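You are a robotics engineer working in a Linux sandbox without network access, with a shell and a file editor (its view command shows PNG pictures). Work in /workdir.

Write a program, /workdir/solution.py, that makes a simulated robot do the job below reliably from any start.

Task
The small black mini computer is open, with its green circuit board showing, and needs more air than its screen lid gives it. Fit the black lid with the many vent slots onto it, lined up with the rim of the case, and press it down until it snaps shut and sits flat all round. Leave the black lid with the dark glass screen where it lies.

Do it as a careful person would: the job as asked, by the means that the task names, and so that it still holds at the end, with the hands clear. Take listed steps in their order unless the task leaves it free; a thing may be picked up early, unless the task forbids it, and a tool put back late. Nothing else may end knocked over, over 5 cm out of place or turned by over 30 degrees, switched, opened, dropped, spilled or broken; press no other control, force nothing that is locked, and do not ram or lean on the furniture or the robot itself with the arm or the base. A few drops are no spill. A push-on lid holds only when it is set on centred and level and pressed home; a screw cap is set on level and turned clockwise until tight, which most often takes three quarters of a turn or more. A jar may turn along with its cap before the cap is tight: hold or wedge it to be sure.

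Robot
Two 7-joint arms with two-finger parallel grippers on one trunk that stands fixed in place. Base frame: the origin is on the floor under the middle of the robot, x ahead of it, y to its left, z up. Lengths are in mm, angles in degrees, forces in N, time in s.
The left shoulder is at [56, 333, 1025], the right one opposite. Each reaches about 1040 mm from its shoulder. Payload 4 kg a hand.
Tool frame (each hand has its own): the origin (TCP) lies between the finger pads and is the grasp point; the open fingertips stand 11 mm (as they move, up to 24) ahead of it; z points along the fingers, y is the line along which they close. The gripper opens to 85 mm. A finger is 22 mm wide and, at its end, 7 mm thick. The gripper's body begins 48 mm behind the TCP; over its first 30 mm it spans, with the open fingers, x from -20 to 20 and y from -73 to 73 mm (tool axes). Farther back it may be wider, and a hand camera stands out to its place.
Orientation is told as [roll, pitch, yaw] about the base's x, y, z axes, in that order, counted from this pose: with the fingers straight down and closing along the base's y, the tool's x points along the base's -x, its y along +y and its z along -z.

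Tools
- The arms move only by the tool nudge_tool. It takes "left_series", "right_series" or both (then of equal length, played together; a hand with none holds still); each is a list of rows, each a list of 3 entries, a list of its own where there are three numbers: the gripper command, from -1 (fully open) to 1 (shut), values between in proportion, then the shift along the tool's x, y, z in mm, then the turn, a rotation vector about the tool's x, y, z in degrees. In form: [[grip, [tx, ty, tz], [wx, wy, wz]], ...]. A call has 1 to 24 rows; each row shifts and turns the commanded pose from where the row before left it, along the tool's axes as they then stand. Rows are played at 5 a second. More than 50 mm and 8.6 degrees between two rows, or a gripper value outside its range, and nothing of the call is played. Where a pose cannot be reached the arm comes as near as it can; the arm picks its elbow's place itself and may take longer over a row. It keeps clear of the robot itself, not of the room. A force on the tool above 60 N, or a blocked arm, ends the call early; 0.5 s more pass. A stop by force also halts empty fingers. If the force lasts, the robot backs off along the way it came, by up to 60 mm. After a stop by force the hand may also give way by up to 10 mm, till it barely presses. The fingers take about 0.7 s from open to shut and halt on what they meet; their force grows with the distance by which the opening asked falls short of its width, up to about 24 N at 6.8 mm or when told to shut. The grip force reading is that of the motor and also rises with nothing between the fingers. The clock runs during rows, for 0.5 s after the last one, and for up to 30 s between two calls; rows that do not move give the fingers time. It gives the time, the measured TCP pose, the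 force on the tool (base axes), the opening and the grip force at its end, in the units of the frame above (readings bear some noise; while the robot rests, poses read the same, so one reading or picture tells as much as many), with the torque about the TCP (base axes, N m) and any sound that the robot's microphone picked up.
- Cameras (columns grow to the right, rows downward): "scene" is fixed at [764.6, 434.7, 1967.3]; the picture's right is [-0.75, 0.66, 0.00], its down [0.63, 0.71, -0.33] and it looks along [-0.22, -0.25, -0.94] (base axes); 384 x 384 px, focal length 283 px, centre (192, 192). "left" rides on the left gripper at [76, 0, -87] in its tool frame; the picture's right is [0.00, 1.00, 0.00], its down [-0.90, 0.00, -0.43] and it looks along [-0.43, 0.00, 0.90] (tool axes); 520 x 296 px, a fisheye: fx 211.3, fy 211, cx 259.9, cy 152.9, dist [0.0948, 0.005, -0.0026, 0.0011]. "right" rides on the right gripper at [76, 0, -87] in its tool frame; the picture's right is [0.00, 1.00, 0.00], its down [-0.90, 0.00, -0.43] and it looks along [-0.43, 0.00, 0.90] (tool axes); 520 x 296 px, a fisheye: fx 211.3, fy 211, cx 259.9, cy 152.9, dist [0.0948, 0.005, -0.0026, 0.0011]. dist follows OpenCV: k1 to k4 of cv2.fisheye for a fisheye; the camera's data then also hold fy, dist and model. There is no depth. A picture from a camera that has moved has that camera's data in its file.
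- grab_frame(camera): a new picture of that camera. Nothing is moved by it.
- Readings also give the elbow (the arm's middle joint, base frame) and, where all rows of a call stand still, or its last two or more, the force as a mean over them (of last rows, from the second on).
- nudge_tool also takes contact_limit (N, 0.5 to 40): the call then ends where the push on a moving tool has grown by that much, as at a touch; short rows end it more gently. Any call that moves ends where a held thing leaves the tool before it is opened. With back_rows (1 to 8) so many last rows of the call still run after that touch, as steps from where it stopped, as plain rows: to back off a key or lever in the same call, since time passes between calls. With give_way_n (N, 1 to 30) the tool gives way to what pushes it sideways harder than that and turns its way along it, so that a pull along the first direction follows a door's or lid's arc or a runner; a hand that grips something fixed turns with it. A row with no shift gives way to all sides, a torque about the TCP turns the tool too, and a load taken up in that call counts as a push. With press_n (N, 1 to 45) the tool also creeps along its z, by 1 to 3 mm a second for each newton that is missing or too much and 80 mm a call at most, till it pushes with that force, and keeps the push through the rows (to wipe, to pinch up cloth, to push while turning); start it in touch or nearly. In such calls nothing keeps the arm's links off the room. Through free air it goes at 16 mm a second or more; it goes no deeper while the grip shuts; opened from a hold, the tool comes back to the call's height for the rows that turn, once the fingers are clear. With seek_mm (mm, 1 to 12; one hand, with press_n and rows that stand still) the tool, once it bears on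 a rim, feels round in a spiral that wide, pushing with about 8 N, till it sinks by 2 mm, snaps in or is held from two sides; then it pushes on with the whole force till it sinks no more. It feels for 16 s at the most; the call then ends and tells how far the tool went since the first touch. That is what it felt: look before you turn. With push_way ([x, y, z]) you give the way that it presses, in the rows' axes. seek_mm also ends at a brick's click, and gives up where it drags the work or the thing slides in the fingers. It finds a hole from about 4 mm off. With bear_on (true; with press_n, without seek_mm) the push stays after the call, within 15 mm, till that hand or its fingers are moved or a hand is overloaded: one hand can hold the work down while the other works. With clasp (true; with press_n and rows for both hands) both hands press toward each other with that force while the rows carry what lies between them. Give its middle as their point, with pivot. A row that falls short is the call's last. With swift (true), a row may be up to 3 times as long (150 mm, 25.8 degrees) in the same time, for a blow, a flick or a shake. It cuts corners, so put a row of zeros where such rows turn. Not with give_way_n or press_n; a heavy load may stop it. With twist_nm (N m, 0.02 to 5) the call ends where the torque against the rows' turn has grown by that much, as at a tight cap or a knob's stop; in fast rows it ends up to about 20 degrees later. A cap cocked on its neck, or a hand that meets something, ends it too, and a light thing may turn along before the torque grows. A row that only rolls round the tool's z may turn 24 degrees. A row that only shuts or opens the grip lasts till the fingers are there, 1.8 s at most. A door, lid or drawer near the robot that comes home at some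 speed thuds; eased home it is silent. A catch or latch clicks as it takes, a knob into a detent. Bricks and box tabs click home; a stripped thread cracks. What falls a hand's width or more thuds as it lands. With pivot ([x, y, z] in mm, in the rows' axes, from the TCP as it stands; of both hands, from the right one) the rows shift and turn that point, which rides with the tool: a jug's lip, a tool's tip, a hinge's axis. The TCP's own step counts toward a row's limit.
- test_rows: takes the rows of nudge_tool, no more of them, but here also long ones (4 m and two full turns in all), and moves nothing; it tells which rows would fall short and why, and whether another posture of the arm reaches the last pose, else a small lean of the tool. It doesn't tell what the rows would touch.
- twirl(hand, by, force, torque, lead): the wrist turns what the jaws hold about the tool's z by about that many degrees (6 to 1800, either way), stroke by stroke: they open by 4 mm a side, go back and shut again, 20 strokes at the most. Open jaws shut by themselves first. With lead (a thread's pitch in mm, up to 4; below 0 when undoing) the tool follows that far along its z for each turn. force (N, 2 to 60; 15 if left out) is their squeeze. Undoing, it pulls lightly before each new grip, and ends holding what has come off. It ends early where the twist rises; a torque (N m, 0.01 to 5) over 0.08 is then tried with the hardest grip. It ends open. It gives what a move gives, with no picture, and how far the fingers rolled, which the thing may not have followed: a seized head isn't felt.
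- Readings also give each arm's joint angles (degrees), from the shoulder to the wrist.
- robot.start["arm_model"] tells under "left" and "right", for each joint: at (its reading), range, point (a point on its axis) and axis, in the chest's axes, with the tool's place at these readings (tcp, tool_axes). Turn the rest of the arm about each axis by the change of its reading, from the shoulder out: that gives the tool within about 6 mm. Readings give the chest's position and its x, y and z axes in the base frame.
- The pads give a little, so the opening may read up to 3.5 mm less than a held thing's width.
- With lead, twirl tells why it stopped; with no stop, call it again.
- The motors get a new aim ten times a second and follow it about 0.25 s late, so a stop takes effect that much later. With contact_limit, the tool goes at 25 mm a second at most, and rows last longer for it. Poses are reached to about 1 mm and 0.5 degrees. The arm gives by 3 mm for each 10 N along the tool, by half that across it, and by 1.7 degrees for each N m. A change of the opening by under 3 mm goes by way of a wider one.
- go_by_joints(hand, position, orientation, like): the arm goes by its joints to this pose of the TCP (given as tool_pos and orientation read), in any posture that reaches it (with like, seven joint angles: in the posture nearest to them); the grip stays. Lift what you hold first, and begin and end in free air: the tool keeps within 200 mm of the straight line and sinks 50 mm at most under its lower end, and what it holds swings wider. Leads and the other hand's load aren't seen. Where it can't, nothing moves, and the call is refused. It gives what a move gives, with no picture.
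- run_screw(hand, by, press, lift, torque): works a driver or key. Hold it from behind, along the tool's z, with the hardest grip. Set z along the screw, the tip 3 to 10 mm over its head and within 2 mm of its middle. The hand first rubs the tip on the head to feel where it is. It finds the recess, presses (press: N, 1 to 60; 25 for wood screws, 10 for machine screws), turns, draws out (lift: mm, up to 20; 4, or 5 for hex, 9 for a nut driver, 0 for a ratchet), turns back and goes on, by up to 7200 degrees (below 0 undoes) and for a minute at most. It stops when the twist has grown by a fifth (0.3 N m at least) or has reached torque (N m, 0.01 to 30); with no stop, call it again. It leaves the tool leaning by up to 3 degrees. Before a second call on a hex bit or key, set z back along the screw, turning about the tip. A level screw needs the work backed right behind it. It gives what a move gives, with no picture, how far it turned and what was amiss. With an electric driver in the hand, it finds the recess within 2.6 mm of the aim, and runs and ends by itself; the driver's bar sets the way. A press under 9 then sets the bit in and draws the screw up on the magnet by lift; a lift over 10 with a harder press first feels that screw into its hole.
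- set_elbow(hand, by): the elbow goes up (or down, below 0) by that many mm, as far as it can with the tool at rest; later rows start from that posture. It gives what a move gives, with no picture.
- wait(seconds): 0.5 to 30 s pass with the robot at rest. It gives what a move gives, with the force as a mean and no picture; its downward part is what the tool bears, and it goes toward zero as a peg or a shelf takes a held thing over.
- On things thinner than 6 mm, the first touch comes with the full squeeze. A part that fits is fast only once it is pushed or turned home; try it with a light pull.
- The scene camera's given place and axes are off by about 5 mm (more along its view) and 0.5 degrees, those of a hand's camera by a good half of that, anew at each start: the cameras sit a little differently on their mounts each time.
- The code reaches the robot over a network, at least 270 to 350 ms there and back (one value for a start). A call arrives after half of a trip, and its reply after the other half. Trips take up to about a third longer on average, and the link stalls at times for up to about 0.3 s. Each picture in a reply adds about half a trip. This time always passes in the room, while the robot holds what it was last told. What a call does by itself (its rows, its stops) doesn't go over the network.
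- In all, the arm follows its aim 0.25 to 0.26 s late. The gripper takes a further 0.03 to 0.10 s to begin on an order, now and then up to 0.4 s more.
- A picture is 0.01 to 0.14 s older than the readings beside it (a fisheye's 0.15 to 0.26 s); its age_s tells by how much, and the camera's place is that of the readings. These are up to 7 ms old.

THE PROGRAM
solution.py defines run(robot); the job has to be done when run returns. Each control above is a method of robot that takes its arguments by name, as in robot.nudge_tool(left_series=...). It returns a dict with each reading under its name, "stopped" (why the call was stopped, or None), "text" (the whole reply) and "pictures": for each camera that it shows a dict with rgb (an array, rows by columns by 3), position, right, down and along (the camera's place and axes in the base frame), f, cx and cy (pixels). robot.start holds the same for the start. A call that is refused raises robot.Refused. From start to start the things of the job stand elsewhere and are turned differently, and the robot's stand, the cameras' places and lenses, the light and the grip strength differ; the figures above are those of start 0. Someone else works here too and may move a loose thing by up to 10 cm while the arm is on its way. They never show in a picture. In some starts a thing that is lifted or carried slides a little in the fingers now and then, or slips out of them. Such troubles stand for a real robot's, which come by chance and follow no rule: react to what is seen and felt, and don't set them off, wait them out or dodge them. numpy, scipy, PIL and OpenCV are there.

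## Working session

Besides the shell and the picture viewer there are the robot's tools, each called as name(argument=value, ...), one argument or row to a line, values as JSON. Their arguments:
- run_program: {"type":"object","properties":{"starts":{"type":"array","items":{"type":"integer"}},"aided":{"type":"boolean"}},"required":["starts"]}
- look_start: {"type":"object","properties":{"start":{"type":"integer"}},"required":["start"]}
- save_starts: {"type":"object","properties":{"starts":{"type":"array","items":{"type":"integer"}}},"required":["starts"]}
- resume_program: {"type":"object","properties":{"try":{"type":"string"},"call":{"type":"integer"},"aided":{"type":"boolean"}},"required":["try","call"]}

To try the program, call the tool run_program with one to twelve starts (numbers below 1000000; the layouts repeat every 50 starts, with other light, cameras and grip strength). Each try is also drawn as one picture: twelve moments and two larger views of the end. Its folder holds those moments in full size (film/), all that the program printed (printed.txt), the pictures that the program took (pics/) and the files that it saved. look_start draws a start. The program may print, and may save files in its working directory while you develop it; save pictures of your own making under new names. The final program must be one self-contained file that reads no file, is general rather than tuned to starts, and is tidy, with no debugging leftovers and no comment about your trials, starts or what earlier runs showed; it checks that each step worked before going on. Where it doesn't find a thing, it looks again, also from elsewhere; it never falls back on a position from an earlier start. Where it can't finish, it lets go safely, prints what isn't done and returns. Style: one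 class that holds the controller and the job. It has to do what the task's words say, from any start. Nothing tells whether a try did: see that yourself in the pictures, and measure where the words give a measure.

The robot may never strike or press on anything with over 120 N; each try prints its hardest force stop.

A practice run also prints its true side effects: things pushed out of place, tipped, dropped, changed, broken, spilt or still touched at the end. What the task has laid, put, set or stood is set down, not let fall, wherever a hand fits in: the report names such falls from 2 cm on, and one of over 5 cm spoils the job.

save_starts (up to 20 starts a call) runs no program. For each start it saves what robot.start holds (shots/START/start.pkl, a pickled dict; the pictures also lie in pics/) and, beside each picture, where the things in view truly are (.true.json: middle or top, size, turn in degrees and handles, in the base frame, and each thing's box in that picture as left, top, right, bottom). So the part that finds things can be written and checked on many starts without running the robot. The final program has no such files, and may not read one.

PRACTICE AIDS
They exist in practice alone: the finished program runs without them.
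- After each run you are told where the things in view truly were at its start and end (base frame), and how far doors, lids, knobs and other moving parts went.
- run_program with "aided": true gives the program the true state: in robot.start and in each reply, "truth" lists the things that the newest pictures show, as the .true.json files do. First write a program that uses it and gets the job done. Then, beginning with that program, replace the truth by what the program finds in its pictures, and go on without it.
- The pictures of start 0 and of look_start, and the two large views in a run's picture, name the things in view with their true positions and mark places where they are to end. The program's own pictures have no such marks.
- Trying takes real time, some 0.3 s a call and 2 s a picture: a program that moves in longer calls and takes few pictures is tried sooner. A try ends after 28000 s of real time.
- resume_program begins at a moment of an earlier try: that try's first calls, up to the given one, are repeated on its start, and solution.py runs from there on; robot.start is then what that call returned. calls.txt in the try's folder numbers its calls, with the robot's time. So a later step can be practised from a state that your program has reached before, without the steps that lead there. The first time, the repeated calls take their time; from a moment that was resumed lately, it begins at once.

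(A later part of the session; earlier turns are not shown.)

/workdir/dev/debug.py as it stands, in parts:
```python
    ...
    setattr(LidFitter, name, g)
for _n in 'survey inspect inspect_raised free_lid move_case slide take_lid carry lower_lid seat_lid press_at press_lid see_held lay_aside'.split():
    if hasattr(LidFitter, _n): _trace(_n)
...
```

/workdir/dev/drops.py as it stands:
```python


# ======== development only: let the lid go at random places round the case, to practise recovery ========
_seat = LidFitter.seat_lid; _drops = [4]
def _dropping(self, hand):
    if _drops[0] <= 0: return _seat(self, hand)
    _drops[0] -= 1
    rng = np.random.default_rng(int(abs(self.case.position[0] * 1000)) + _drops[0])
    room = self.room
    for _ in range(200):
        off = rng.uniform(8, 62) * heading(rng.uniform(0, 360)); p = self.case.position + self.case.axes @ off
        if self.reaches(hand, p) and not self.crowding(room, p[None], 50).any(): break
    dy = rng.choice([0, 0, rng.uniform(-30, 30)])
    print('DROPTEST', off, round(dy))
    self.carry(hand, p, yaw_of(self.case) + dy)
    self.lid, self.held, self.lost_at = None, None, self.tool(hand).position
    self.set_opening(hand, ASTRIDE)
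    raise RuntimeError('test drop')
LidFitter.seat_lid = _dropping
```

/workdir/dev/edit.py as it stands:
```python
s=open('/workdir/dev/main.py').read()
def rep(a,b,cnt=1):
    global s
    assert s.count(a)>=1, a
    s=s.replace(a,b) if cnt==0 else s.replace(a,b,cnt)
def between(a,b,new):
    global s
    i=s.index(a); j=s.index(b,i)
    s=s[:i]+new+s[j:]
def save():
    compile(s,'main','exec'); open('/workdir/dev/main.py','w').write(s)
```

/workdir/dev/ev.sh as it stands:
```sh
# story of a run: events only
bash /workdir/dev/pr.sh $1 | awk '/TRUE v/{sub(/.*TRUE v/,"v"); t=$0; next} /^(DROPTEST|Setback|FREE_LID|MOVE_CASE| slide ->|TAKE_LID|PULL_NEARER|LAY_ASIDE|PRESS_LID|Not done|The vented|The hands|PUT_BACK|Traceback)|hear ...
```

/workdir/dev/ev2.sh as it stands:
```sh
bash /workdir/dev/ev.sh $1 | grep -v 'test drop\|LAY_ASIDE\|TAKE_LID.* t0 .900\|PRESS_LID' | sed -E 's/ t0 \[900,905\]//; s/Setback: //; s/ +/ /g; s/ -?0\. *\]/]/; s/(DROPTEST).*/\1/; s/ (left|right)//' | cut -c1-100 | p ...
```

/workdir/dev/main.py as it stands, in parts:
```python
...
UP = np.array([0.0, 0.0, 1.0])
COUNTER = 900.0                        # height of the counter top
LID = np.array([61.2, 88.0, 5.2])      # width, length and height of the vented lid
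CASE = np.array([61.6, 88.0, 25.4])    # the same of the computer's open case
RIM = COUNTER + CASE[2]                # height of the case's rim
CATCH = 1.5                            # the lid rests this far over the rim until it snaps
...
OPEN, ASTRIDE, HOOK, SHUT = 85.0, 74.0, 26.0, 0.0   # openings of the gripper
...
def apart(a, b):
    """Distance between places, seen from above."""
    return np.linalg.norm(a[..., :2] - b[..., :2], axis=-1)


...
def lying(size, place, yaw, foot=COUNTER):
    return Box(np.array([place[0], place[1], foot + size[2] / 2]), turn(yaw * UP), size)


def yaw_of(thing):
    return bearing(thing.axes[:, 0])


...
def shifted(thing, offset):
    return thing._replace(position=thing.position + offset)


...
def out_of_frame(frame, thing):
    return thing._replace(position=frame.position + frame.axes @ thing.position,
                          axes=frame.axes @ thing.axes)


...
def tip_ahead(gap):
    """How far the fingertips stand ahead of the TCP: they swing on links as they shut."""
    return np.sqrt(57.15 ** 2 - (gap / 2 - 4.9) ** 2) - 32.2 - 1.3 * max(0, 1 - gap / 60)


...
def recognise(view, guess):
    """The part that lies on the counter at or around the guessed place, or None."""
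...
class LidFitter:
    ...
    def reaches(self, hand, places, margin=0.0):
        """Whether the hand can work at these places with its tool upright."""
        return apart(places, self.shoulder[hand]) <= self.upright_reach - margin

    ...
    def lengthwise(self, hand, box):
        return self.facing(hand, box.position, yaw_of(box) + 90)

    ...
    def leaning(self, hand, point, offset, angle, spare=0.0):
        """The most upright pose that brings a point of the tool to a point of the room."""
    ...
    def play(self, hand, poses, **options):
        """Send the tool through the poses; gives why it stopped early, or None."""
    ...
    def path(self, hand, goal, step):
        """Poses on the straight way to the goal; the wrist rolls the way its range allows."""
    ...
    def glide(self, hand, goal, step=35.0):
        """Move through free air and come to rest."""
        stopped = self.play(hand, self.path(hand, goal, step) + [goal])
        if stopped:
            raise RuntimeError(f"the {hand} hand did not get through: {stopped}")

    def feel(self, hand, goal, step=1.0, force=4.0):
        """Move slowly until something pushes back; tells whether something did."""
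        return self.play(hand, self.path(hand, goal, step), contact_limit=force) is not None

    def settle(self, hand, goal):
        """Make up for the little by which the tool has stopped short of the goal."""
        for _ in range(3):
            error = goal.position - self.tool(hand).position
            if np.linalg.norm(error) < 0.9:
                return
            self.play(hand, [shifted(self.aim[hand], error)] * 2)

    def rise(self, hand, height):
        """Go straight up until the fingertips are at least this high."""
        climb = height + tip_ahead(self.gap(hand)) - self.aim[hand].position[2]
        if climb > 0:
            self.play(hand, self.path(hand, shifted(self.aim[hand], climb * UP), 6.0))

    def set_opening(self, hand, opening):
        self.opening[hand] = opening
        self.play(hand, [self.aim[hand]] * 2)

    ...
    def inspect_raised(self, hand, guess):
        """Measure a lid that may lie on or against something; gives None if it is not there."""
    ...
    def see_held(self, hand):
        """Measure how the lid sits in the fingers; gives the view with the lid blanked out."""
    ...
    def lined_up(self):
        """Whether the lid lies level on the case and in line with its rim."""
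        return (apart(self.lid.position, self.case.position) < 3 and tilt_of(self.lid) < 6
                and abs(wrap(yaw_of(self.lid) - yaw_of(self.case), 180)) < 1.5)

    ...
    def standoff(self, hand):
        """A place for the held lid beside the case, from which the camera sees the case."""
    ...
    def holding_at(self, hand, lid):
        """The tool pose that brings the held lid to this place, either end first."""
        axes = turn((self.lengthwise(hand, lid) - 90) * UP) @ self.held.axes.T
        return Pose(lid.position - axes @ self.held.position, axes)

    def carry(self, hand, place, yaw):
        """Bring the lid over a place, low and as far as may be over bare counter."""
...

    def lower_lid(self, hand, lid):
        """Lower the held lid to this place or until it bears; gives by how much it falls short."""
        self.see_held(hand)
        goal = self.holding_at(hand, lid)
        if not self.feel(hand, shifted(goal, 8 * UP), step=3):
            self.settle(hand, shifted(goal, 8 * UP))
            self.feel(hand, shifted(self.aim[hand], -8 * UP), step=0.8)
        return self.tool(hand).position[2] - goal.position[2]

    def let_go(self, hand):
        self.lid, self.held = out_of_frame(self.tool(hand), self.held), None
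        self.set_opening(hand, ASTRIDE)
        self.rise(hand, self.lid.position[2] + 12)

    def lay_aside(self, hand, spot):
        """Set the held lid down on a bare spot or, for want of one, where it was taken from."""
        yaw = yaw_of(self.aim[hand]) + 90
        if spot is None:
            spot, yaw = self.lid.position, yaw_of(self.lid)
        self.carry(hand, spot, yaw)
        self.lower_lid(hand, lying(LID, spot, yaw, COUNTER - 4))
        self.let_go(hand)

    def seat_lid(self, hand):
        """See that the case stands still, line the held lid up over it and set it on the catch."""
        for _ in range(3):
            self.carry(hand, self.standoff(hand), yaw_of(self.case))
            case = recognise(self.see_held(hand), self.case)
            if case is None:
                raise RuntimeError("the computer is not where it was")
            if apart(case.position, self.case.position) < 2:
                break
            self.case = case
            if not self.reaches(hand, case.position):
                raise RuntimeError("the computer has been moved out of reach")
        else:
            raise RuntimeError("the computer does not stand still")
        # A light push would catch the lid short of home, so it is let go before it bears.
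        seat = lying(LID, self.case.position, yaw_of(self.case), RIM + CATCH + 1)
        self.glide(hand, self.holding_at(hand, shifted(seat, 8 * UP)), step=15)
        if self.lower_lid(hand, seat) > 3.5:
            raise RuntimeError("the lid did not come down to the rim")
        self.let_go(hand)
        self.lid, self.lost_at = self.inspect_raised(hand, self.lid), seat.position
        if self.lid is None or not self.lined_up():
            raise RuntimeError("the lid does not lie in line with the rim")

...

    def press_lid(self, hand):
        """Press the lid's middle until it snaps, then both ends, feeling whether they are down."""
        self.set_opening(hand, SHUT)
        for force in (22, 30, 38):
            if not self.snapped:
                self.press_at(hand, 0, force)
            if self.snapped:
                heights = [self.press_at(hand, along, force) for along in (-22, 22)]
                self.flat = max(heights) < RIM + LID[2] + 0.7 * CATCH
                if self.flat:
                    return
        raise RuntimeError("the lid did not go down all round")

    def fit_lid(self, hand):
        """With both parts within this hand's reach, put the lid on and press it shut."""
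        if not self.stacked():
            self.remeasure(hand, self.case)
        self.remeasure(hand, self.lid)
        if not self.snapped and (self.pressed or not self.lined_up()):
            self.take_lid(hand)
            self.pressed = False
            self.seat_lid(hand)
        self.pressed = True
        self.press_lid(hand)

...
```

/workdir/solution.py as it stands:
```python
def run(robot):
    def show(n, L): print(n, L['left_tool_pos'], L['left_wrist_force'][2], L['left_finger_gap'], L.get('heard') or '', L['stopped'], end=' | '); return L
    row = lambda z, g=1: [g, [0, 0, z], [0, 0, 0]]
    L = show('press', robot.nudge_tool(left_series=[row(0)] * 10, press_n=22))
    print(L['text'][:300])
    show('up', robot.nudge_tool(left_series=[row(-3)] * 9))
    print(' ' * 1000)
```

```bash
cd /workdir/dev; cat > /tmp/e.py <<'E'
import sys; sys.path.insert(0,'/workdir/dev')
from edit import *
between("    def lower_lid(", "    def seat_lid(", '''    def let_go(self, hand):
        self.lid, self.held = out_of_frame(self.tool(hand), self.held), None
        self.set_opening(hand, ASTRIDE)
        self.rise(hand, self.lid.position[2] + 12)

    def set_down(self, hand):
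        """Lower the held lid until it bears, and let it go."""
        lid = out_of_frame(self.aim[hand], self.held)
        landed = shifted(self.aim[hand], (COUNTER + LID[2] / 2 - lid.position[2]) * UP)
        if not self.feel(hand, shifted(landed, 5 * UP), step=3):
            self.feel(hand, shifted(landed, -8 * UP))
        self.let_go(hand)

    def lay_aside(self, hand, spot):
        """Set the held lid down on a bare spot or, for want of one, where it was taken from."""
        yaw = yaw_of(self.aim[hand]) + 90
        if spot is None:
            spot, yaw = self.lid.position, yaw_of(self.lid)
        try:
            self.carry(hand, spot, yaw)
        finally:
            if self.held:
                self.set_down(hand)

''')
between("    def seat_lid(", "    def press_lid(", '''    def approach_case(self, hand):
        """Carry the lid to the side of the case and see that the case stands still."""
        for _ in range(3):
            self.carry(hand, self.standoff(hand), yaw_of(self.case))
            case = recognise(self.see_held(hand), self.case)
            if case is None:
                raise RuntimeError("the computer is not where it was")
            if apart(case.position, self.case.position) < 2:
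                return
            self.case = case
            if not self.reaches(hand, case.position):
                raise RuntimeError("the computer has been moved out of reach")
        raise RuntimeError("the computer does not stand still")

    def seat_lid(self, hand):
        """Line the held lid up with the rim and leave it on the catch.

        A light push may catch the lid short of home, so it is let go just before it bears.
        """
        seat = lying(LID, self.case.position, yaw_of(self.case), RIM + CATCH + 1)
        self.glide(hand, self.holding_at(hand, shifted(seat, 7 * UP)), step=15)
        self.see_held(hand)
        above = self.holding_at(hand, shifted(seat, 5 * UP))
        if self.feel(hand, above):
            raise RuntimeError("the lid met something above the rim")
        self.settle(hand, above)
        self.feel(hand, shifted(self.aim[hand], -5 * UP), step=0.8)
        self.let_go(hand)
        self.lid, self.lost_at = self.inspect_raised(hand, self.lid), seat.position
        if self.lid is None or not self.lined_up():
            raise RuntimeError("the lid does not lie in line with the rim")

    def press_at(self, hand, along, force):
        """Press the lid this far along from its middle; gives its top's height under the press."""
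        point = self.case.position + self.case.axes @ [0, along, CASE[2] / 2 + LID[2]]
        pose = self.leaning(hand, point, tip_ahead(SHUT) * UP, self.lengthwise(hand, self.case))
        self.glide(hand, shifted(pose, 9 * UP), step=10)
        self.play(hand, [self.aim[hand]] * 12, press_n=force)
        tool = self.tool(hand)
        # The arm has given like a spring, so it has to rise by more than the clearance wanted.
        self.glide(hand, shifted(tool, (8 + 0.8 * force) * UP), step=4)
        self.aim[hand] = self.tool(hand)
        top = tool.position[2] - np.abs(tool.axes[2]) @ [11, 7, tip_ahead(SHUT)]
        if top < RIM + 2:
            raise RuntimeError("the fingertips did not find the lid")
        return top

''')
rep('''            self.pressed = False
            self.seat_lid(hand)''','''            self.pressed = False
            self.approach_case(hand)
            self.seat_lid(hand)''')
save()
E
python3 /tmp/e.py; cd ..; sed -i 's/carry lower_lid seat_lid/carry set_down approach_case seat_lid/' dev/debug.py; sed -i 's/LidFitter.seat_lid/LidFitter.approach_case/g' dev/drops.py; cat dev/ev.sh; cat dev/main.py dev/debug.py > solution.py; awk 'length>100{print FILENAME": "FNR}' dev/main.py
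```

```text
# story of a run: events only
bash /workdir/dev/pr.sh $1 | awk '/TRUE v/{sub(/.*TRUE v/,"v"); t=$0; next} /^(DROPTEST|Setback|FREE_LID|MOVE_CASE| slide ->|TAKE_LID|PULL_NEARER|LAY_ASIDE|PRESS_LID|Not done|The vented|The hands|PUT_BACK|Traceback)|heard|press_at ->/{s=$0; if(/heard/){sub(/.*\{heard/,"heard",s)}; print NR": "substr(s,1,70) (t!=l ? "  |"t : ""); l=t}'
dev/main.py: 320
dev/main.py: 328
dev/main.py: 827
```

run_program(
  starts=[50,54,57,58,61,62,63,64,65,66,67,68],
  aided=true,
)

```text
start 50: the program ran to its end; ended at 297 s after 127 calls; force stops 0; side effects: none; picture: runs/022_start50/film.png
truly, at the start (base frame, mm): black mini computer middle [708.0, 409.0, 913.0], turned 177.0 degrees
truly, at the end (base frame, mm): black mini computer middle [727.0, 333.0, 913.0], turned 175.0 degrees; vented lid middle [727.0, 333.0, 928.0], turned 175.0 degrees
truly, parts that move: keyboard power switch slides from 0 (shut) to 4 (open) mm: -0 at the start, -0 to -0 on the way, -0 at the end; right click key slides from 0 (shut) to 1 (open) mm: -0 at the start, -0 to -0 on the way, -0 at the end; enter key slides from 0 (shut) to 1 (open) mm: -0 at the start, -0 to -0 on the way, -0 at the end; space key slides from 0 (shut) to 1 (open) mm: -0 at the start, -0 to -0 on the way, -0 at the end; delete key slides from 0 (shut) to 1 (open) mm: -0 at the start, -0 to -0 on the way, -0 at the end; reset button slides from 0 (shut) to 0 (open) mm: -0 at the start, -0 to -0 on the way, -0 at the end; page up key slides from 0 (shut) to 1 (open) mm: -0 at the start, -0 to -0 on the way, -0 at the end; top left unit drawer slides from 0 (shut) to 475 (open) mm: 0 at the start, 0 to 0 on the way, 0 at the end

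start 54: the program ran to its end; ended at 240 s after 104 calls; force stops 0; side effects: none; picture: runs/022_start54/film.png
truly, at the start (base frame, mm): black mini computer middle [498.0, 98.0, 913.0], turned 166.0 degrees; perforated lid middle [655.0, 137.0, 907.0], turned 3.0 degrees; wide window lid middle [658.0, 146.0, 902.0], turned 179.0 degrees; ribbed camera lid middle [722.0, 138.0, 912.0], turned 2.0 degrees; camera box middle [722.0, 138.0, 907.0], turned 2.0 degrees; blue computer board middle [730.0, 249.0, 909.0], turned -2.0 degrees; green controller board middle [761.0, 151.0, 902.0], turned 2.0 degrees; antenna middle [772.0, 245.0, 902.0], turned -12.0 degrees; wireless dongle middle [790.0, 259.0, 904.0], turned 1.0 degrees
truly, at the end (base frame, mm): black mini computer middle [499.0, 99.0, 913.0], turned 166.0 degrees; vented lid middle [499.0, 99.0, 928.0], turned -14.0 degrees
truly, parts that move: top left unit drawer slides from 0 (shut) to 475 (open) mm: 0 at the start, 0 to 0 on the way, 0 at the end; keyboard power switch slides from 0 (shut) to 4 (open) mm: -0 at the start, -0 to -0 on the way, -0 at the end; help key slides from 0 (shut) to 1 (open) mm: -0 at the start, -0 to -0 on the way, -0 at the end; desktop key slides from 0 (shut) to 1 (open) mm: -0 at the start, -0 to -0 on the way, -0 at the end; search key slides from 0 (shut) to 1 (open) mm: -0 at the start, -0 to -0 on the way, -0 at the end; music key slides from 0 (shut) to 1 (open) mm: -0 at the start, -0 to -0 on the way, -0 at the end; web key slides from 0 (shut) to 1 (open) mm: -0 at the start, -0 to -0 on the way, -0 at the end; mail key slides from 0 (shut) to 1 (open) mm: -0 at the start, -0 to -0 on the way, -0 at the end

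start 57: the program ran to its end; ended at 265 s after 122 calls; force stops 0; side effects: none; picture: runs/022_start57/film.png
truly, at the start (base frame, mm): black mini computer middle [693.0, 446.0, 913.0], turned 124.0 degrees
truly, at the end (base frame, mm): black mini computer middle [695.0, 446.0, 913.0], turned 124.0 degrees; vented lid middle [695.0, 446.0, 928.0], turned 124.0 degrees
truly, parts that move: keyboard power switch slides from 0 (shut) to 4 (open) mm: -0 at the start, -0 to -0 on the way, -0 at the end; right click key slides from 0 (shut) to 1 (open) mm: -0 at the start, -0 to -0 on the way, -0 at the end; delete key slides from 0 (shut) to 1 (open) mm: -0 at the start, -0 to -0 on the way, -0 at the end; search key slides from 0 (shut) to 1 (open) mm: -0 at the start, -0 to -0 on the way, -0 at the end; mail key slides from 0 (shut) to 1 (open) mm: -0 at the start, -0 to -0 on the way, -0 at the end; top left unit drawer slides from 0 (shut) to 475 (open) mm: 0 at the start, 0 to 0 on the way, 0 at the end; softer key slides from 0 (shut) to 1 (open) mm: -0 at the start, -0 to -0 on the way, -0 at the end; desktop key slides from 0 (shut) to 1 (open) mm: -0 at the start, -0 to -0 on the way, -0 at the end

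start 58: the program ran to its end; ended at 298 s after 139 calls; force stops 0; side effects: none; picture: runs/022_start58/film.png
truly, at the start (base frame, mm): black mini computer middle [759.0, 362.0, 913.0], turned -42.0 degrees
truly, at the end (base frame, mm): black mini computer middle [738.0, 381.0, 913.0], turned -42.0 degrees; vented lid middle [738.0, 381.0, 928.0], turned 138.0 degrees
truly, parts that move: right click key slides from 0 (shut) to 1 (open) mm: -0 at the start, -0 to -0 on the way, -0 at the end; delete key slides from 0 (shut) to 1 (open) mm: -0 at the start, -0 to -0 on the way, -0 at the end; backspace key slides from 0 (shut) to 1 (open) mm: -0 at the start, -0 to -0 on the way, -0 at the end; backslash key slides from 0 (shut) to 1 (open) mm: -0 at the start, -0 to -0 on the way, -0 at the end; left click key slides from 0 (shut) to 1 (open) mm: -0 at the start, -0 to -0 on the way, -0 at the end; search key slides from 0 (shut) to 1 (open) mm: -0 at the start, -0 to -0 on the way, -0 at the end; mail key slides from 0 (shut) to 1 (open) mm: -0 at the start, -0 to -0 on the way, -0 at the end; top left unit drawer slides from 0 (shut) to 475 (open) mm: 0 at the start, 0 to 0 on the way, 0 at the end

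start 61: the program ran to its end; ended at 657 s after 295 calls; force stops 0; side effects: none; picture: runs/022_start61/film.png
truly, at the start (base frame, mm): black mini computer middle [603.0, 407.0, 913.0], turned -13.0 degrees; perforated lid middle [705.0, 87.0, 907.0], turned 3.0 degrees; wide window lid middle [708.0, 96.0, 902.0], turned 179.0 degrees; blue computer board middle [780.0, 199.0, 909.0], turned -2.0 degrees
truly, at the end (base frame, mm): black mini computer middle [606.0, 408.0, 913.0], turned -12.0 degrees; vented lid middle [606.0, 408.0, 928.0], turned -12.0 degrees
truly, parts that move: left click key slides from 0 (shut) to 1 (open) mm: -0 at the start, -0 to -0 on the way, -0 at the end; right click key slides from 0 (shut) to 1 (open) mm: -0 at the start, -0 to -0 on the way, -0 at the end; delete key slides from 0 (shut) to 1 (open) mm: -0 at the start, -0 to -0 on the way, -0 at the end; top left unit drawer slides from 0 (shut) to 475 (open) mm: 0 at the start, 0 to 0 on the way, 0 at the end; f seven key slides from 0 (shut) to 1 (open) mm: -0 at the start, -0 to -0 on the way, -0 at the end; space key slides from 0 (shut) to 1 (open) mm: -0 at the start, -0 to -0 on the way, -0 at the end; menu key slides from 0 (shut) to 1 (open) mm: -0 at the start, -0 to -0 on the way, -0 at the end; f nine key slides from 0 (shut) to 1 (open) mm: -0 at the start, -0 to -0 on the way, -0 at the end

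start 62: the program ran to its end; ended at 221 s after 100 calls; force stops 0; side effects: none; picture: runs/022_start62/film.png
truly, at the start (base frame, mm): black mini computer middle [680.0, 293.0, 913.0], turned 62.0 degrees; perforated lid middle [705.0, 37.0, 907.0], turned 3.0 degrees; wide window lid middle [708.0, 46.0, 902.0], turned 179.0 degrees; vented lid middle [780.0, -250.0, 902.0], turned 0.0 degrees; ribbed camera lid middle [772.0, 38.0, 912.0], turned 2.0 degrees; camera box middle [772.0, 38.0, 907.0], turned 2.0 degrees
truly, at the end (base frame, mm): black mini computer middle [681.0, 293.0, 913.0], turned 62.0 degrees; vented lid middle [681.0, 293.0, 928.0], turned 63.0 degrees
truly, parts that move: keyboard power switch slides from 0 (shut) to 4 (open) mm: -0 at the start, -0 to -0 on the way, -0 at the end; right click key slides from 0 (shut) to 1 (open) mm: -0 at the start, -0 to -0 on the way, -0 at the end; top left unit drawer slides from 0 (shut) to 475 (open) mm: 0 at the start, 0 to 0 on the way, 0 at the end; second left unit drawer slides from 0 (shut) to 475 (open) mm: 0 at the start, 0 to 0 on the way, 0 at the end; search key slides from 0 (shut) to 1 (open) mm: -0 at the start, -0 to -0 on the way, -0 at the end; mail key slides from 0 (shut) to 1 (open) mm: -0 at the start, -0 to -0 on the way, -0 at the end; softer key slides from 0 (shut) to 1 (open) mm: -0 at the start, -0 to -0 on the way, -0 at the end; last track key slides from 0 (shut) to 1 (open) mm: -0 at the start, -0 to -0 on the way, -0 at the end

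start 63: the program ran to its end; ended at 190 s after 81 calls; force stops 0; side effects: none; picture: runs/022_start63/film.png
truly, at the start (base frame, mm): black mini computer middle [599.0, 42.0, 913.0], turned -24.0 degrees; perforated lid middle [705.0, 87.0, 907.0], turned 3.0 degrees; wide window lid middle [708.0, 96.0, 902.0], turned 179.0 degrees; ribbed camera lid middle [772.0, 88.0, 912.0], turned 2.0 degrees; camera box middle [772.0, 88.0, 907.0], turned 2.0 degrees; blue computer board middle [780.0, 199.0, 909.0], turned -2.0 degrees; green controller board middle [811.0, 101.0, 902.0], turned 2.0 degrees; antenna middle [822.0, 195.0, 902.0], turned -12.0 degrees; wireless dongle middle [840.0, 209.0, 904.0], turned 1.0 degrees
truly, at the end (base frame, mm): black mini computer middle [601.0, 44.0, 913.0], turned -24.0 degrees
truly, parts that move: top left unit drawer slides from 0 (shut) to 475 (open) mm: 0 at the start, 0 to 0 on the way, 0 at the end; help key slides from 0 (shut) to 1 (open) mm: -0 at the start, -0 to -0 on the way, -0 at the end; keyboard power switch slides from 0 (shut) to 4 (open) mm: -0 at the start, -0 to -0 on the way, -0 at the end; ok key slides from 0 (shut) to 1 (open) mm: -0 at the start, -0 to -0 on the way, -0 at the end; end key slides from 0 (shut) to 1 (open) mm: -0 at the start, -0 to -0 on the way, -0 at the end; left click key slides from 0 (shut) to 1 (open) mm: -0 at the start, -0 to -0 on the way, -0 at the end; right click key slides from 0 (shut) to 1 (open) mm: -0 at the start, -0 to -0 on the way, -0 at the end; boot button slides from 0 (shut) to 0 (open) mm: -0 at the start, -0 to -0 on the way, -0 at the end

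start 64: the program ran to its end; ended at 311 s after 132 calls; force stops 0; side effects: none; picture: runs/022_start64/film.png
truly, at the start (base frame, mm): black mini computer middle [608.0, 182.0, 913.0], turned -150.0 degrees; perforated lid middle [705.0, 87.0, 907.0], turned 3.0 degrees; wide window lid middle [708.0, 96.0, 902.0], turned 179.0 degrees; blue computer board middle [780.0, 199.0, 909.0], turned -2.0 degrees; ribbed camera lid middle [772.0, 88.0, 912.0], turned 2.0 degrees; camera box middle [772.0, 88.0, 907.0], turned 2.0 degrees
truly, at the end (base frame, mm): black mini computer middle [609.0, 180.0, 913.0], turned -149.0 degrees; vented lid middle [609.0, 180.0, 928.0], turned 31.0 degrees
truly, parts that move: top left unit drawer slides from 0 (shut) to 475 (open) mm: 0 at the start, 0 to 0 on the way, 0 at the end; keyboard power switch slides from 0 (shut) to 4 (open) mm: -0 at the start, -0 to -0 on the way, -0 at the end; help key slides from 0 (shut) to 1 (open) mm: -0 at the start, -0 to -0 on the way, -0 at the end; ok key slides from 0 (shut) to 1 (open) mm: -0 at the start, -0 to -0 on the way, -0 at the end; desktop key slides from 0 (shut) to 1 (open) mm: -0 at the start, -0 to -0 on the way, -0 at the end; search key slides from 0 (shut) to 1 (open) mm: -0 at the start, -0 to -0 on the way, -0 at the end; right click key slides from 0 (shut) to 1 (open) mm: -0 at the start, -0 to -0 on the way, -0 at the end; delete key slides from 0 (shut) to 1 (open) mm: -0 at the start, -0 to -0 on the way, -0 at the end

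start 65: the program ran to its end; ended at 1518 s after 555 calls; force stops 0; side effects: none; picture: runs/022_start65/film.png
truly, at the start (base frame, mm): black mini computer middle [751.0, 332.0, 913.0], turned -178.0 degrees
truly, at the end (base frame, mm): black mini computer middle [732.0, 356.0, 913.0], turned -178.0 degrees; vented lid middle [732.0, 356.0, 928.0], turned 2.0 degrees
truly, parts that move: keyboard power switch slides from 0 (shut) to 4 (open) mm: -0 at the start, -0 to -0 on the way, -0 at the end; right click key slides from 0 (shut) to 1 (open) mm: -0 at the start, -0 to -0 on the way, -0 at the end; delete key slides from 0 (shut) to 1 (open) mm: -0 at the start, -0 to -0 on the way, -0 at the end; reset button slides from 0 (shut) to 0 (open) mm: -0 at the start, -0 to -0 on the way, -0 at the end; top left unit drawer slides from 0 (shut) to 475 (open) mm: 0 at the start, 0 to 0 on the way, 0 at the end; second left unit drawer slides from 0 (shut) to 475 (open) mm: 0 at the start, 0 to 0 on the way, 0 at the end; search key slides from 0 (shut) to 1 (open) mm: -0 at the start, -0 to -0 on the way, -0 at the end; mail key slides from 0 (shut) to 1 (open) mm: -0 at the start, -0 to -0 on the way, -0 at the end

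start 66: the program ran to its end; ended at 316 s after 146 calls; force stops 0; side effects: none; picture: runs/022_start66/film.png
truly, at the start (base frame, mm): black mini computer middle [679.0, 405.0, 913.0], turned -111.0 degrees; vented lid middle [780.0, -150.0, 902.0], turned 0.0 degrees; perforated lid middle [705.0, 137.0, 907.0], turned 3.0 degrees; wide window lid middle [708.0, 146.0, 902.0], turned 179.0 degrees
truly, at the end (base frame, mm): black mini computer middle [681.0, 407.0, 913.0], turned -111.0 degrees; vented lid middle [681.0, 407.0, 928.0], turned 69.0 degrees
truly, parts that move: keyboard power switch slides from 0 (shut) to 4 (open) mm: -0 at the start, -0 to -0 on the way, -0 at the end; right click key slides from 0 (shut) to 1 (open) mm: -0 at the start, -0 to -0 on the way, -0 at the end; card adapter lock slider slides from 0 (shut) to 3 (open) mm: 0 at the start, 0 to 0 on the way, 0 at the end; board power button slides from 0 (shut) to 0 (open) mm: -0 at the start, -0 to -0 on the way, -0 at the end; top left unit drawer slides from 0 (shut) to 475 (open) mm: 0 at the start, 0 to 0 on the way, 0 at the end; second left unit drawer slides from 0 (shut) to 475 (open) mm: 0 at the start, 0 to 0 on the way, 0 at the end; search key slides from 0 (shut) to 1 (open) mm: -0 at the start, -0 to -0 on the way, -0 at the end; mail key slides from 0 (shut) to 1 (open) mm: -0 at the start, -0 to -0 on the way, -0 at the end

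start 67: the program ran to its end; ended at 246 s after 107 calls; force stops 0; side effects: none; picture: runs/022_start67/film.png
truly, at the start (base frame, mm): black mini computer middle [686.0, 410.0, 913.0], turned 155.0 degrees; perforated lid middle [705.0, 137.0, 907.0], turned 3.0 degrees; wide window lid middle [708.0, 146.0, 902.0], turned 179.0 degrees; vented lid middle [780.0, -150.0, 902.0], turned 0.0 degrees; ribbed camera lid middle [772.0, 138.0, 912.0], turned 2.0 degrees; camera box middle [772.0, 138.0, 907.0], turned 2.0 degrees
truly, at the end (base frame, mm): black mini computer middle [656.0, 496.0, 913.0], turned 159.0 degrees; vented lid middle [656.0, 496.0, 928.0], turned 159.0 degrees
truly, parts that move: keyboard power switch slides from 0 (shut) to 4 (open) mm: -0 at the start, -0 to -0 on the way, -0 at the end; right click key slides from 0 (shut) to 1 (open) mm: -0 at the start, -0 to -0 on the way, -0 at the end; delete key slides from 0 (shut) to 1 (open) mm: -0 at the start, -0 to -0 on the way, -0 at the end; backspace key slides from 0 (shut) to 1 (open) mm: -0 at the start, -0 to -0 on the way, -0 at the end; card adapter lock slider slides from 0 (shut) to 3 (open) mm: 0 at the start, 0 to 0 on the way, 0 at the end; top left unit drawer slides from 0 (shut) to 475 (open) mm: 0 at the start, 0 to 0 on the way, 0 at the end; f seven key slides from 0 (shut) to 1 (open) mm: -0 at the start, -0 to -0 on the way, -0 at the end; left click key slides from 0 (shut) to 1 (open) mm: -0 at the start, -0 to -0 on the way, -0 at the end

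start 68: the program ran to its end; ended at 395 s after 186 calls; force stops 0; side effects: none; picture: runs/022_start68/film.png
truly, at the start (base frame, mm): black mini computer middle [791.0, 347.0, 913.0], turned -125.0 degrees; perforated lid middle [705.0, 37.0, 907.0], turned 3.0 degrees; wide window lid middle [708.0, 46.0, 902.0], turned 179.0 degrees; blue computer board middle [780.0, 149.0, 909.0], turned -2.0 degrees
truly, at the end (base frame, mm): black mini computer middle [695.0, 337.0, 913.0], turned -124.0 degrees; vented lid middle [695.0, 337.0, 928.0], turned 56.0 degrees
truly, parts that move: delete key slides from 0 (shut) to 1 (open) mm: -0 at the start, -0 to -0 on the way, -0 at the end; right click key slides from 0 (shut) to 1 (open) mm: -0 at the start, -0 to -0 on the way, -0 at the end; backspace key slides from 0 (shut) to 1 (open) mm: -0 at the start, -0 to -0 on the way, -0 at the end; enter key slides from 0 (shut) to 1 (open) mm: -0 at the start, -0 to -0 on the way, -0 at the end; top left unit drawer slides from 0 (shut) to 475 (open) mm: 0 at the start, 0 to 0 on the way, 0 at the end; second left unit drawer slides from 0 (shut) to 475 (open) mm: 0 at the start, 0 to 0 on the way, 0 at the end; search key slides from 0 (shut) to 1 (open) mm: -0 at the start, -0 to -0 on the way, -0 at the end; mail key slides from 0 (shut) to 1 (open) mm: -0 at the start, -0 to -0 on the way, -0 at the end
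```

```bash
cd /workdir; cp dev/main.py dev/main_v6.py; for r in runs/022*; do echo "== $r"; bash dev/ev2.sh $r; done
```

```text
== runs/022_start50
44: FREE_LID |v [830,-200,902] 0|62: slide -> [-104. 0.1]|110: FREE_LID|127: slide -> [ 8. -0.] |v [649,11,902] 0|207: heard: snap} |209: press_at -> 930.31|214: press_at -> 930.26|219: press_at -> 930.36|223: The vented
 lid is snapped shut and sits flat on the computer.
== runs/022_start54
33: FREE_LID |v [730,-150,902] 0|50: slide -> [-16. -0.1]|97: the lid slipped out of the fingers. |v [713,-150,903] 0|181: heard: snap} |183: press_at -> 930.29|188: press_at -> 930.48|193: press_at -> 930.15|197: The ve
nted lid is snapped shut and sits flat on the computer.
== runs/022_start57
33: FREE_LID |v [780,-150,902] 0|50: slide -> [-64. -0.1]|132: the lid slipped out of the fingers. |v [606,74,903] 1|215: heard: snap} |217: press_at -> 930.16|222: press_at -> 930.38|227: press_at -> 930.19|231: The ven
ted lid is snapped shut and sits flat on the computer.
== runs/022_start58
33: FREE_LID |v [780,-150,902] 0|50: slide -> [-64. -0.2]|65: MOVE_CASE |v [714,-151,902] 0|82: slide -> [-20.9 18.7]|105: TAKE_LID|162: the lid slipped out of the fingers. |v [624,48,903] 1|243: heard: snap} |245: press
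_at -> 930.21|250: press_at -> 930.26|255: press_at -> 930.41|259: The vented lid is snapped shut and sits flat on the computer.
== runs/022_start61
33: FREE_LID |v [780,-200,902] 0|50: slide -> [-52. 0.1]|85: the lid slipped out of the fingers. |v [728,-200,903] 0|123: the lid slipped out of the fingers.|175: the lid slipped out of the fingers. |v [622,42,903] 1|203
: FREE_LID |v [591,345,920] -165 t19 [900,940]|235: slide -> [ 15.3 -45.5]|292: the lid slipped out of the fingers. |v [598,308,903] -166|310: FREE_LID |v [590,318,902] -118|327: slide -> [ 28.2 -15.1]|384: the lid slipp
ed out of the fingers. |v [618,304,902] -118|415: FREE_LID |v [605,329,915] -69 t25 [900,931]|445: slide -> [ 9.9 -26.2]|470: FREE_LID |v [611,319,902] -73|487: slide -> [-30.6 -9.4]|575: heard: snap} |577: press_at -> 9
30.47|582: press_at -> 930.58|587: press_at -> 930.38|591: The vented lid is snapped shut and sits flat on the computer.
== runs/022_start62
33: FREE_LID |v [780,-250,902] 0|50: slide -> [-44. -0.]|163: heard: snap} |165: press_at -> 930.24|170: press_at -> 930.24|175: press_at -> 930.32|179: The vented lid is snapped shut and sits flat on the computer.
== runs/022_start63
33: FREE_LID |v [780,-200,902] 0|50: slide -> [-52. 0.1]|131: heard: snap} |133: press_at -> 930.22|138: press_at -> 930.21|143: press_at -> 930.52|147: The vented lid is snapped shut and sits flat on the computer.
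== runs/022_start64
33: FREE_LID |v [780,-200,902] 0|50: slide -> [-52. 0.]|162: the lid does not lie in line with the rim. |v [608,182,929] 29 t0 [927,932]|185: TAKE_LID|231: heard: snap} |233: press_at -> 930.35|238: press_at -> 930.17|24
3: press_at -> 930.32|247: The vented lid is snapped shut and sits flat on the computer.
== runs/022_start65
39: FREE_LID |v [830,-200,902] 0|57: slide -> [-104. -0.1]|72: MOVE_CASE |v [723,-200,902] 0|89: slide -> [-12. -0.5]|112: TAKE_LID|177: the lid slipped out of the fingers. |v [667,366,936] -178 t1 [933,939]|226: TAKE_LI
D |v [731,335,928] 19 t0 [925,930]|240: the lid slipped out of the fingers. |v [731,335,928] 19 t1 [925,931]|296: TAKE_LID |v [733,355,926] 82 t4 [921,931]|303: the fingers did not get hold of the lid.|335: TAKE_LID |v [
733,351,926] 83 t4 [922,931]|343: the fingers did not get hold of the lid.|349: FREE_LID |v [734,356,926] 83 t4 [921,931]|383: slide -> [ 8.6 75.5]|420: FREE_LID |v [737,413,915] 89 t25 [900,931]|447: slide -> [ 0.8 36.]
|476: FREE_LID |v [738,430,902] 89|493: slide -> [-80. 1.4]|551: the lid slipped out of the fingers. |v [657,432,903] 89|613: the lid slipped out of the fingers. |v [667,320,938] 179 t0 [935,940]|641: FREE_LID |v [683,34
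1,915] -176 t26 [900,931]|671: slide -> [-35.9 -2.8]|701: FREE_LID |v [667,341,902] -178|718: slide -> [ 2.2 -80.]|783: the lid slipped out of the fingers. |v [732,300,935] -179 t0 [933,938]|834: TAKE_LID |v [730,344,928
] -35 t0 [925,930]|848: the lid slipped out of the fingers. |v [730,344,928] -35 t0 [925,931]|895: TAKE_LID |v [732,321,926] -116 t7 [918,934]|901: the fingers did not get hold of the lid.|928: TAKE_LID |v [729,315,926] 
-115 t9 [916,935]|934: the fingers did not get hold of the lid.|940: FREE_LID |v [723,287,915] -97 t25 [900,931]|963: a part is not where it was expected.|968: FREE_LID|995: slide -> [ -4.8 -35.7]|1022: FREE_LID |v [720,
277,902] -93|1039: slide -> [-63.9 3.4]|1095: the lid slipped out of the fingers. |v [655,280,903] -94|1179: heard: snap} |1181: press_at -> 930.26|1186: press_at -> 930.36|1191: press_at -> 930.38|1195: The vented lid i
s snapped shut and sits flat on the computer.
== runs/022_start66
33: FREE_LID |v [780,-150,902] 0|50: slide -> [-64. -0.3]|90: the lid slipped out of the fingers.|175: the lid slipped out of the fingers.|257: heard: snap} |259: press_at -> 930.17|264: press_at -> 930.43|269: press_at 
-> 930.36|273: The vented lid is snapped shut and sits flat on the computer.
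== runs/022_start67
45: FREE_LID |v [780,-150,902] 0|62: slide -> [-64. 0.1]|174: heard: snap} |176: press_at -> 930.47|181: press_at -> 930.29|186: press_at -> 930.34|190: The vented lid is snapped shut and sits flat on the computer.
== runs/022_start68
44: FREE_LID |v [780,-250,902] 0|61: slide -> [-44. 0.]|99: the lid slipped out of the fingers.|142: the lid slipped out of the fingers.|177: the lid slipped out of the fingers. |v [665,-78,903] 5|216: the lid slipped ou
t of the fingers.|331: heard: snap} |333: press_at -> 930.17|338: press_at -> 930.31|343: press_at -> 930.44|347: The vented lid is snapped shut and sits flat on the computer.
```

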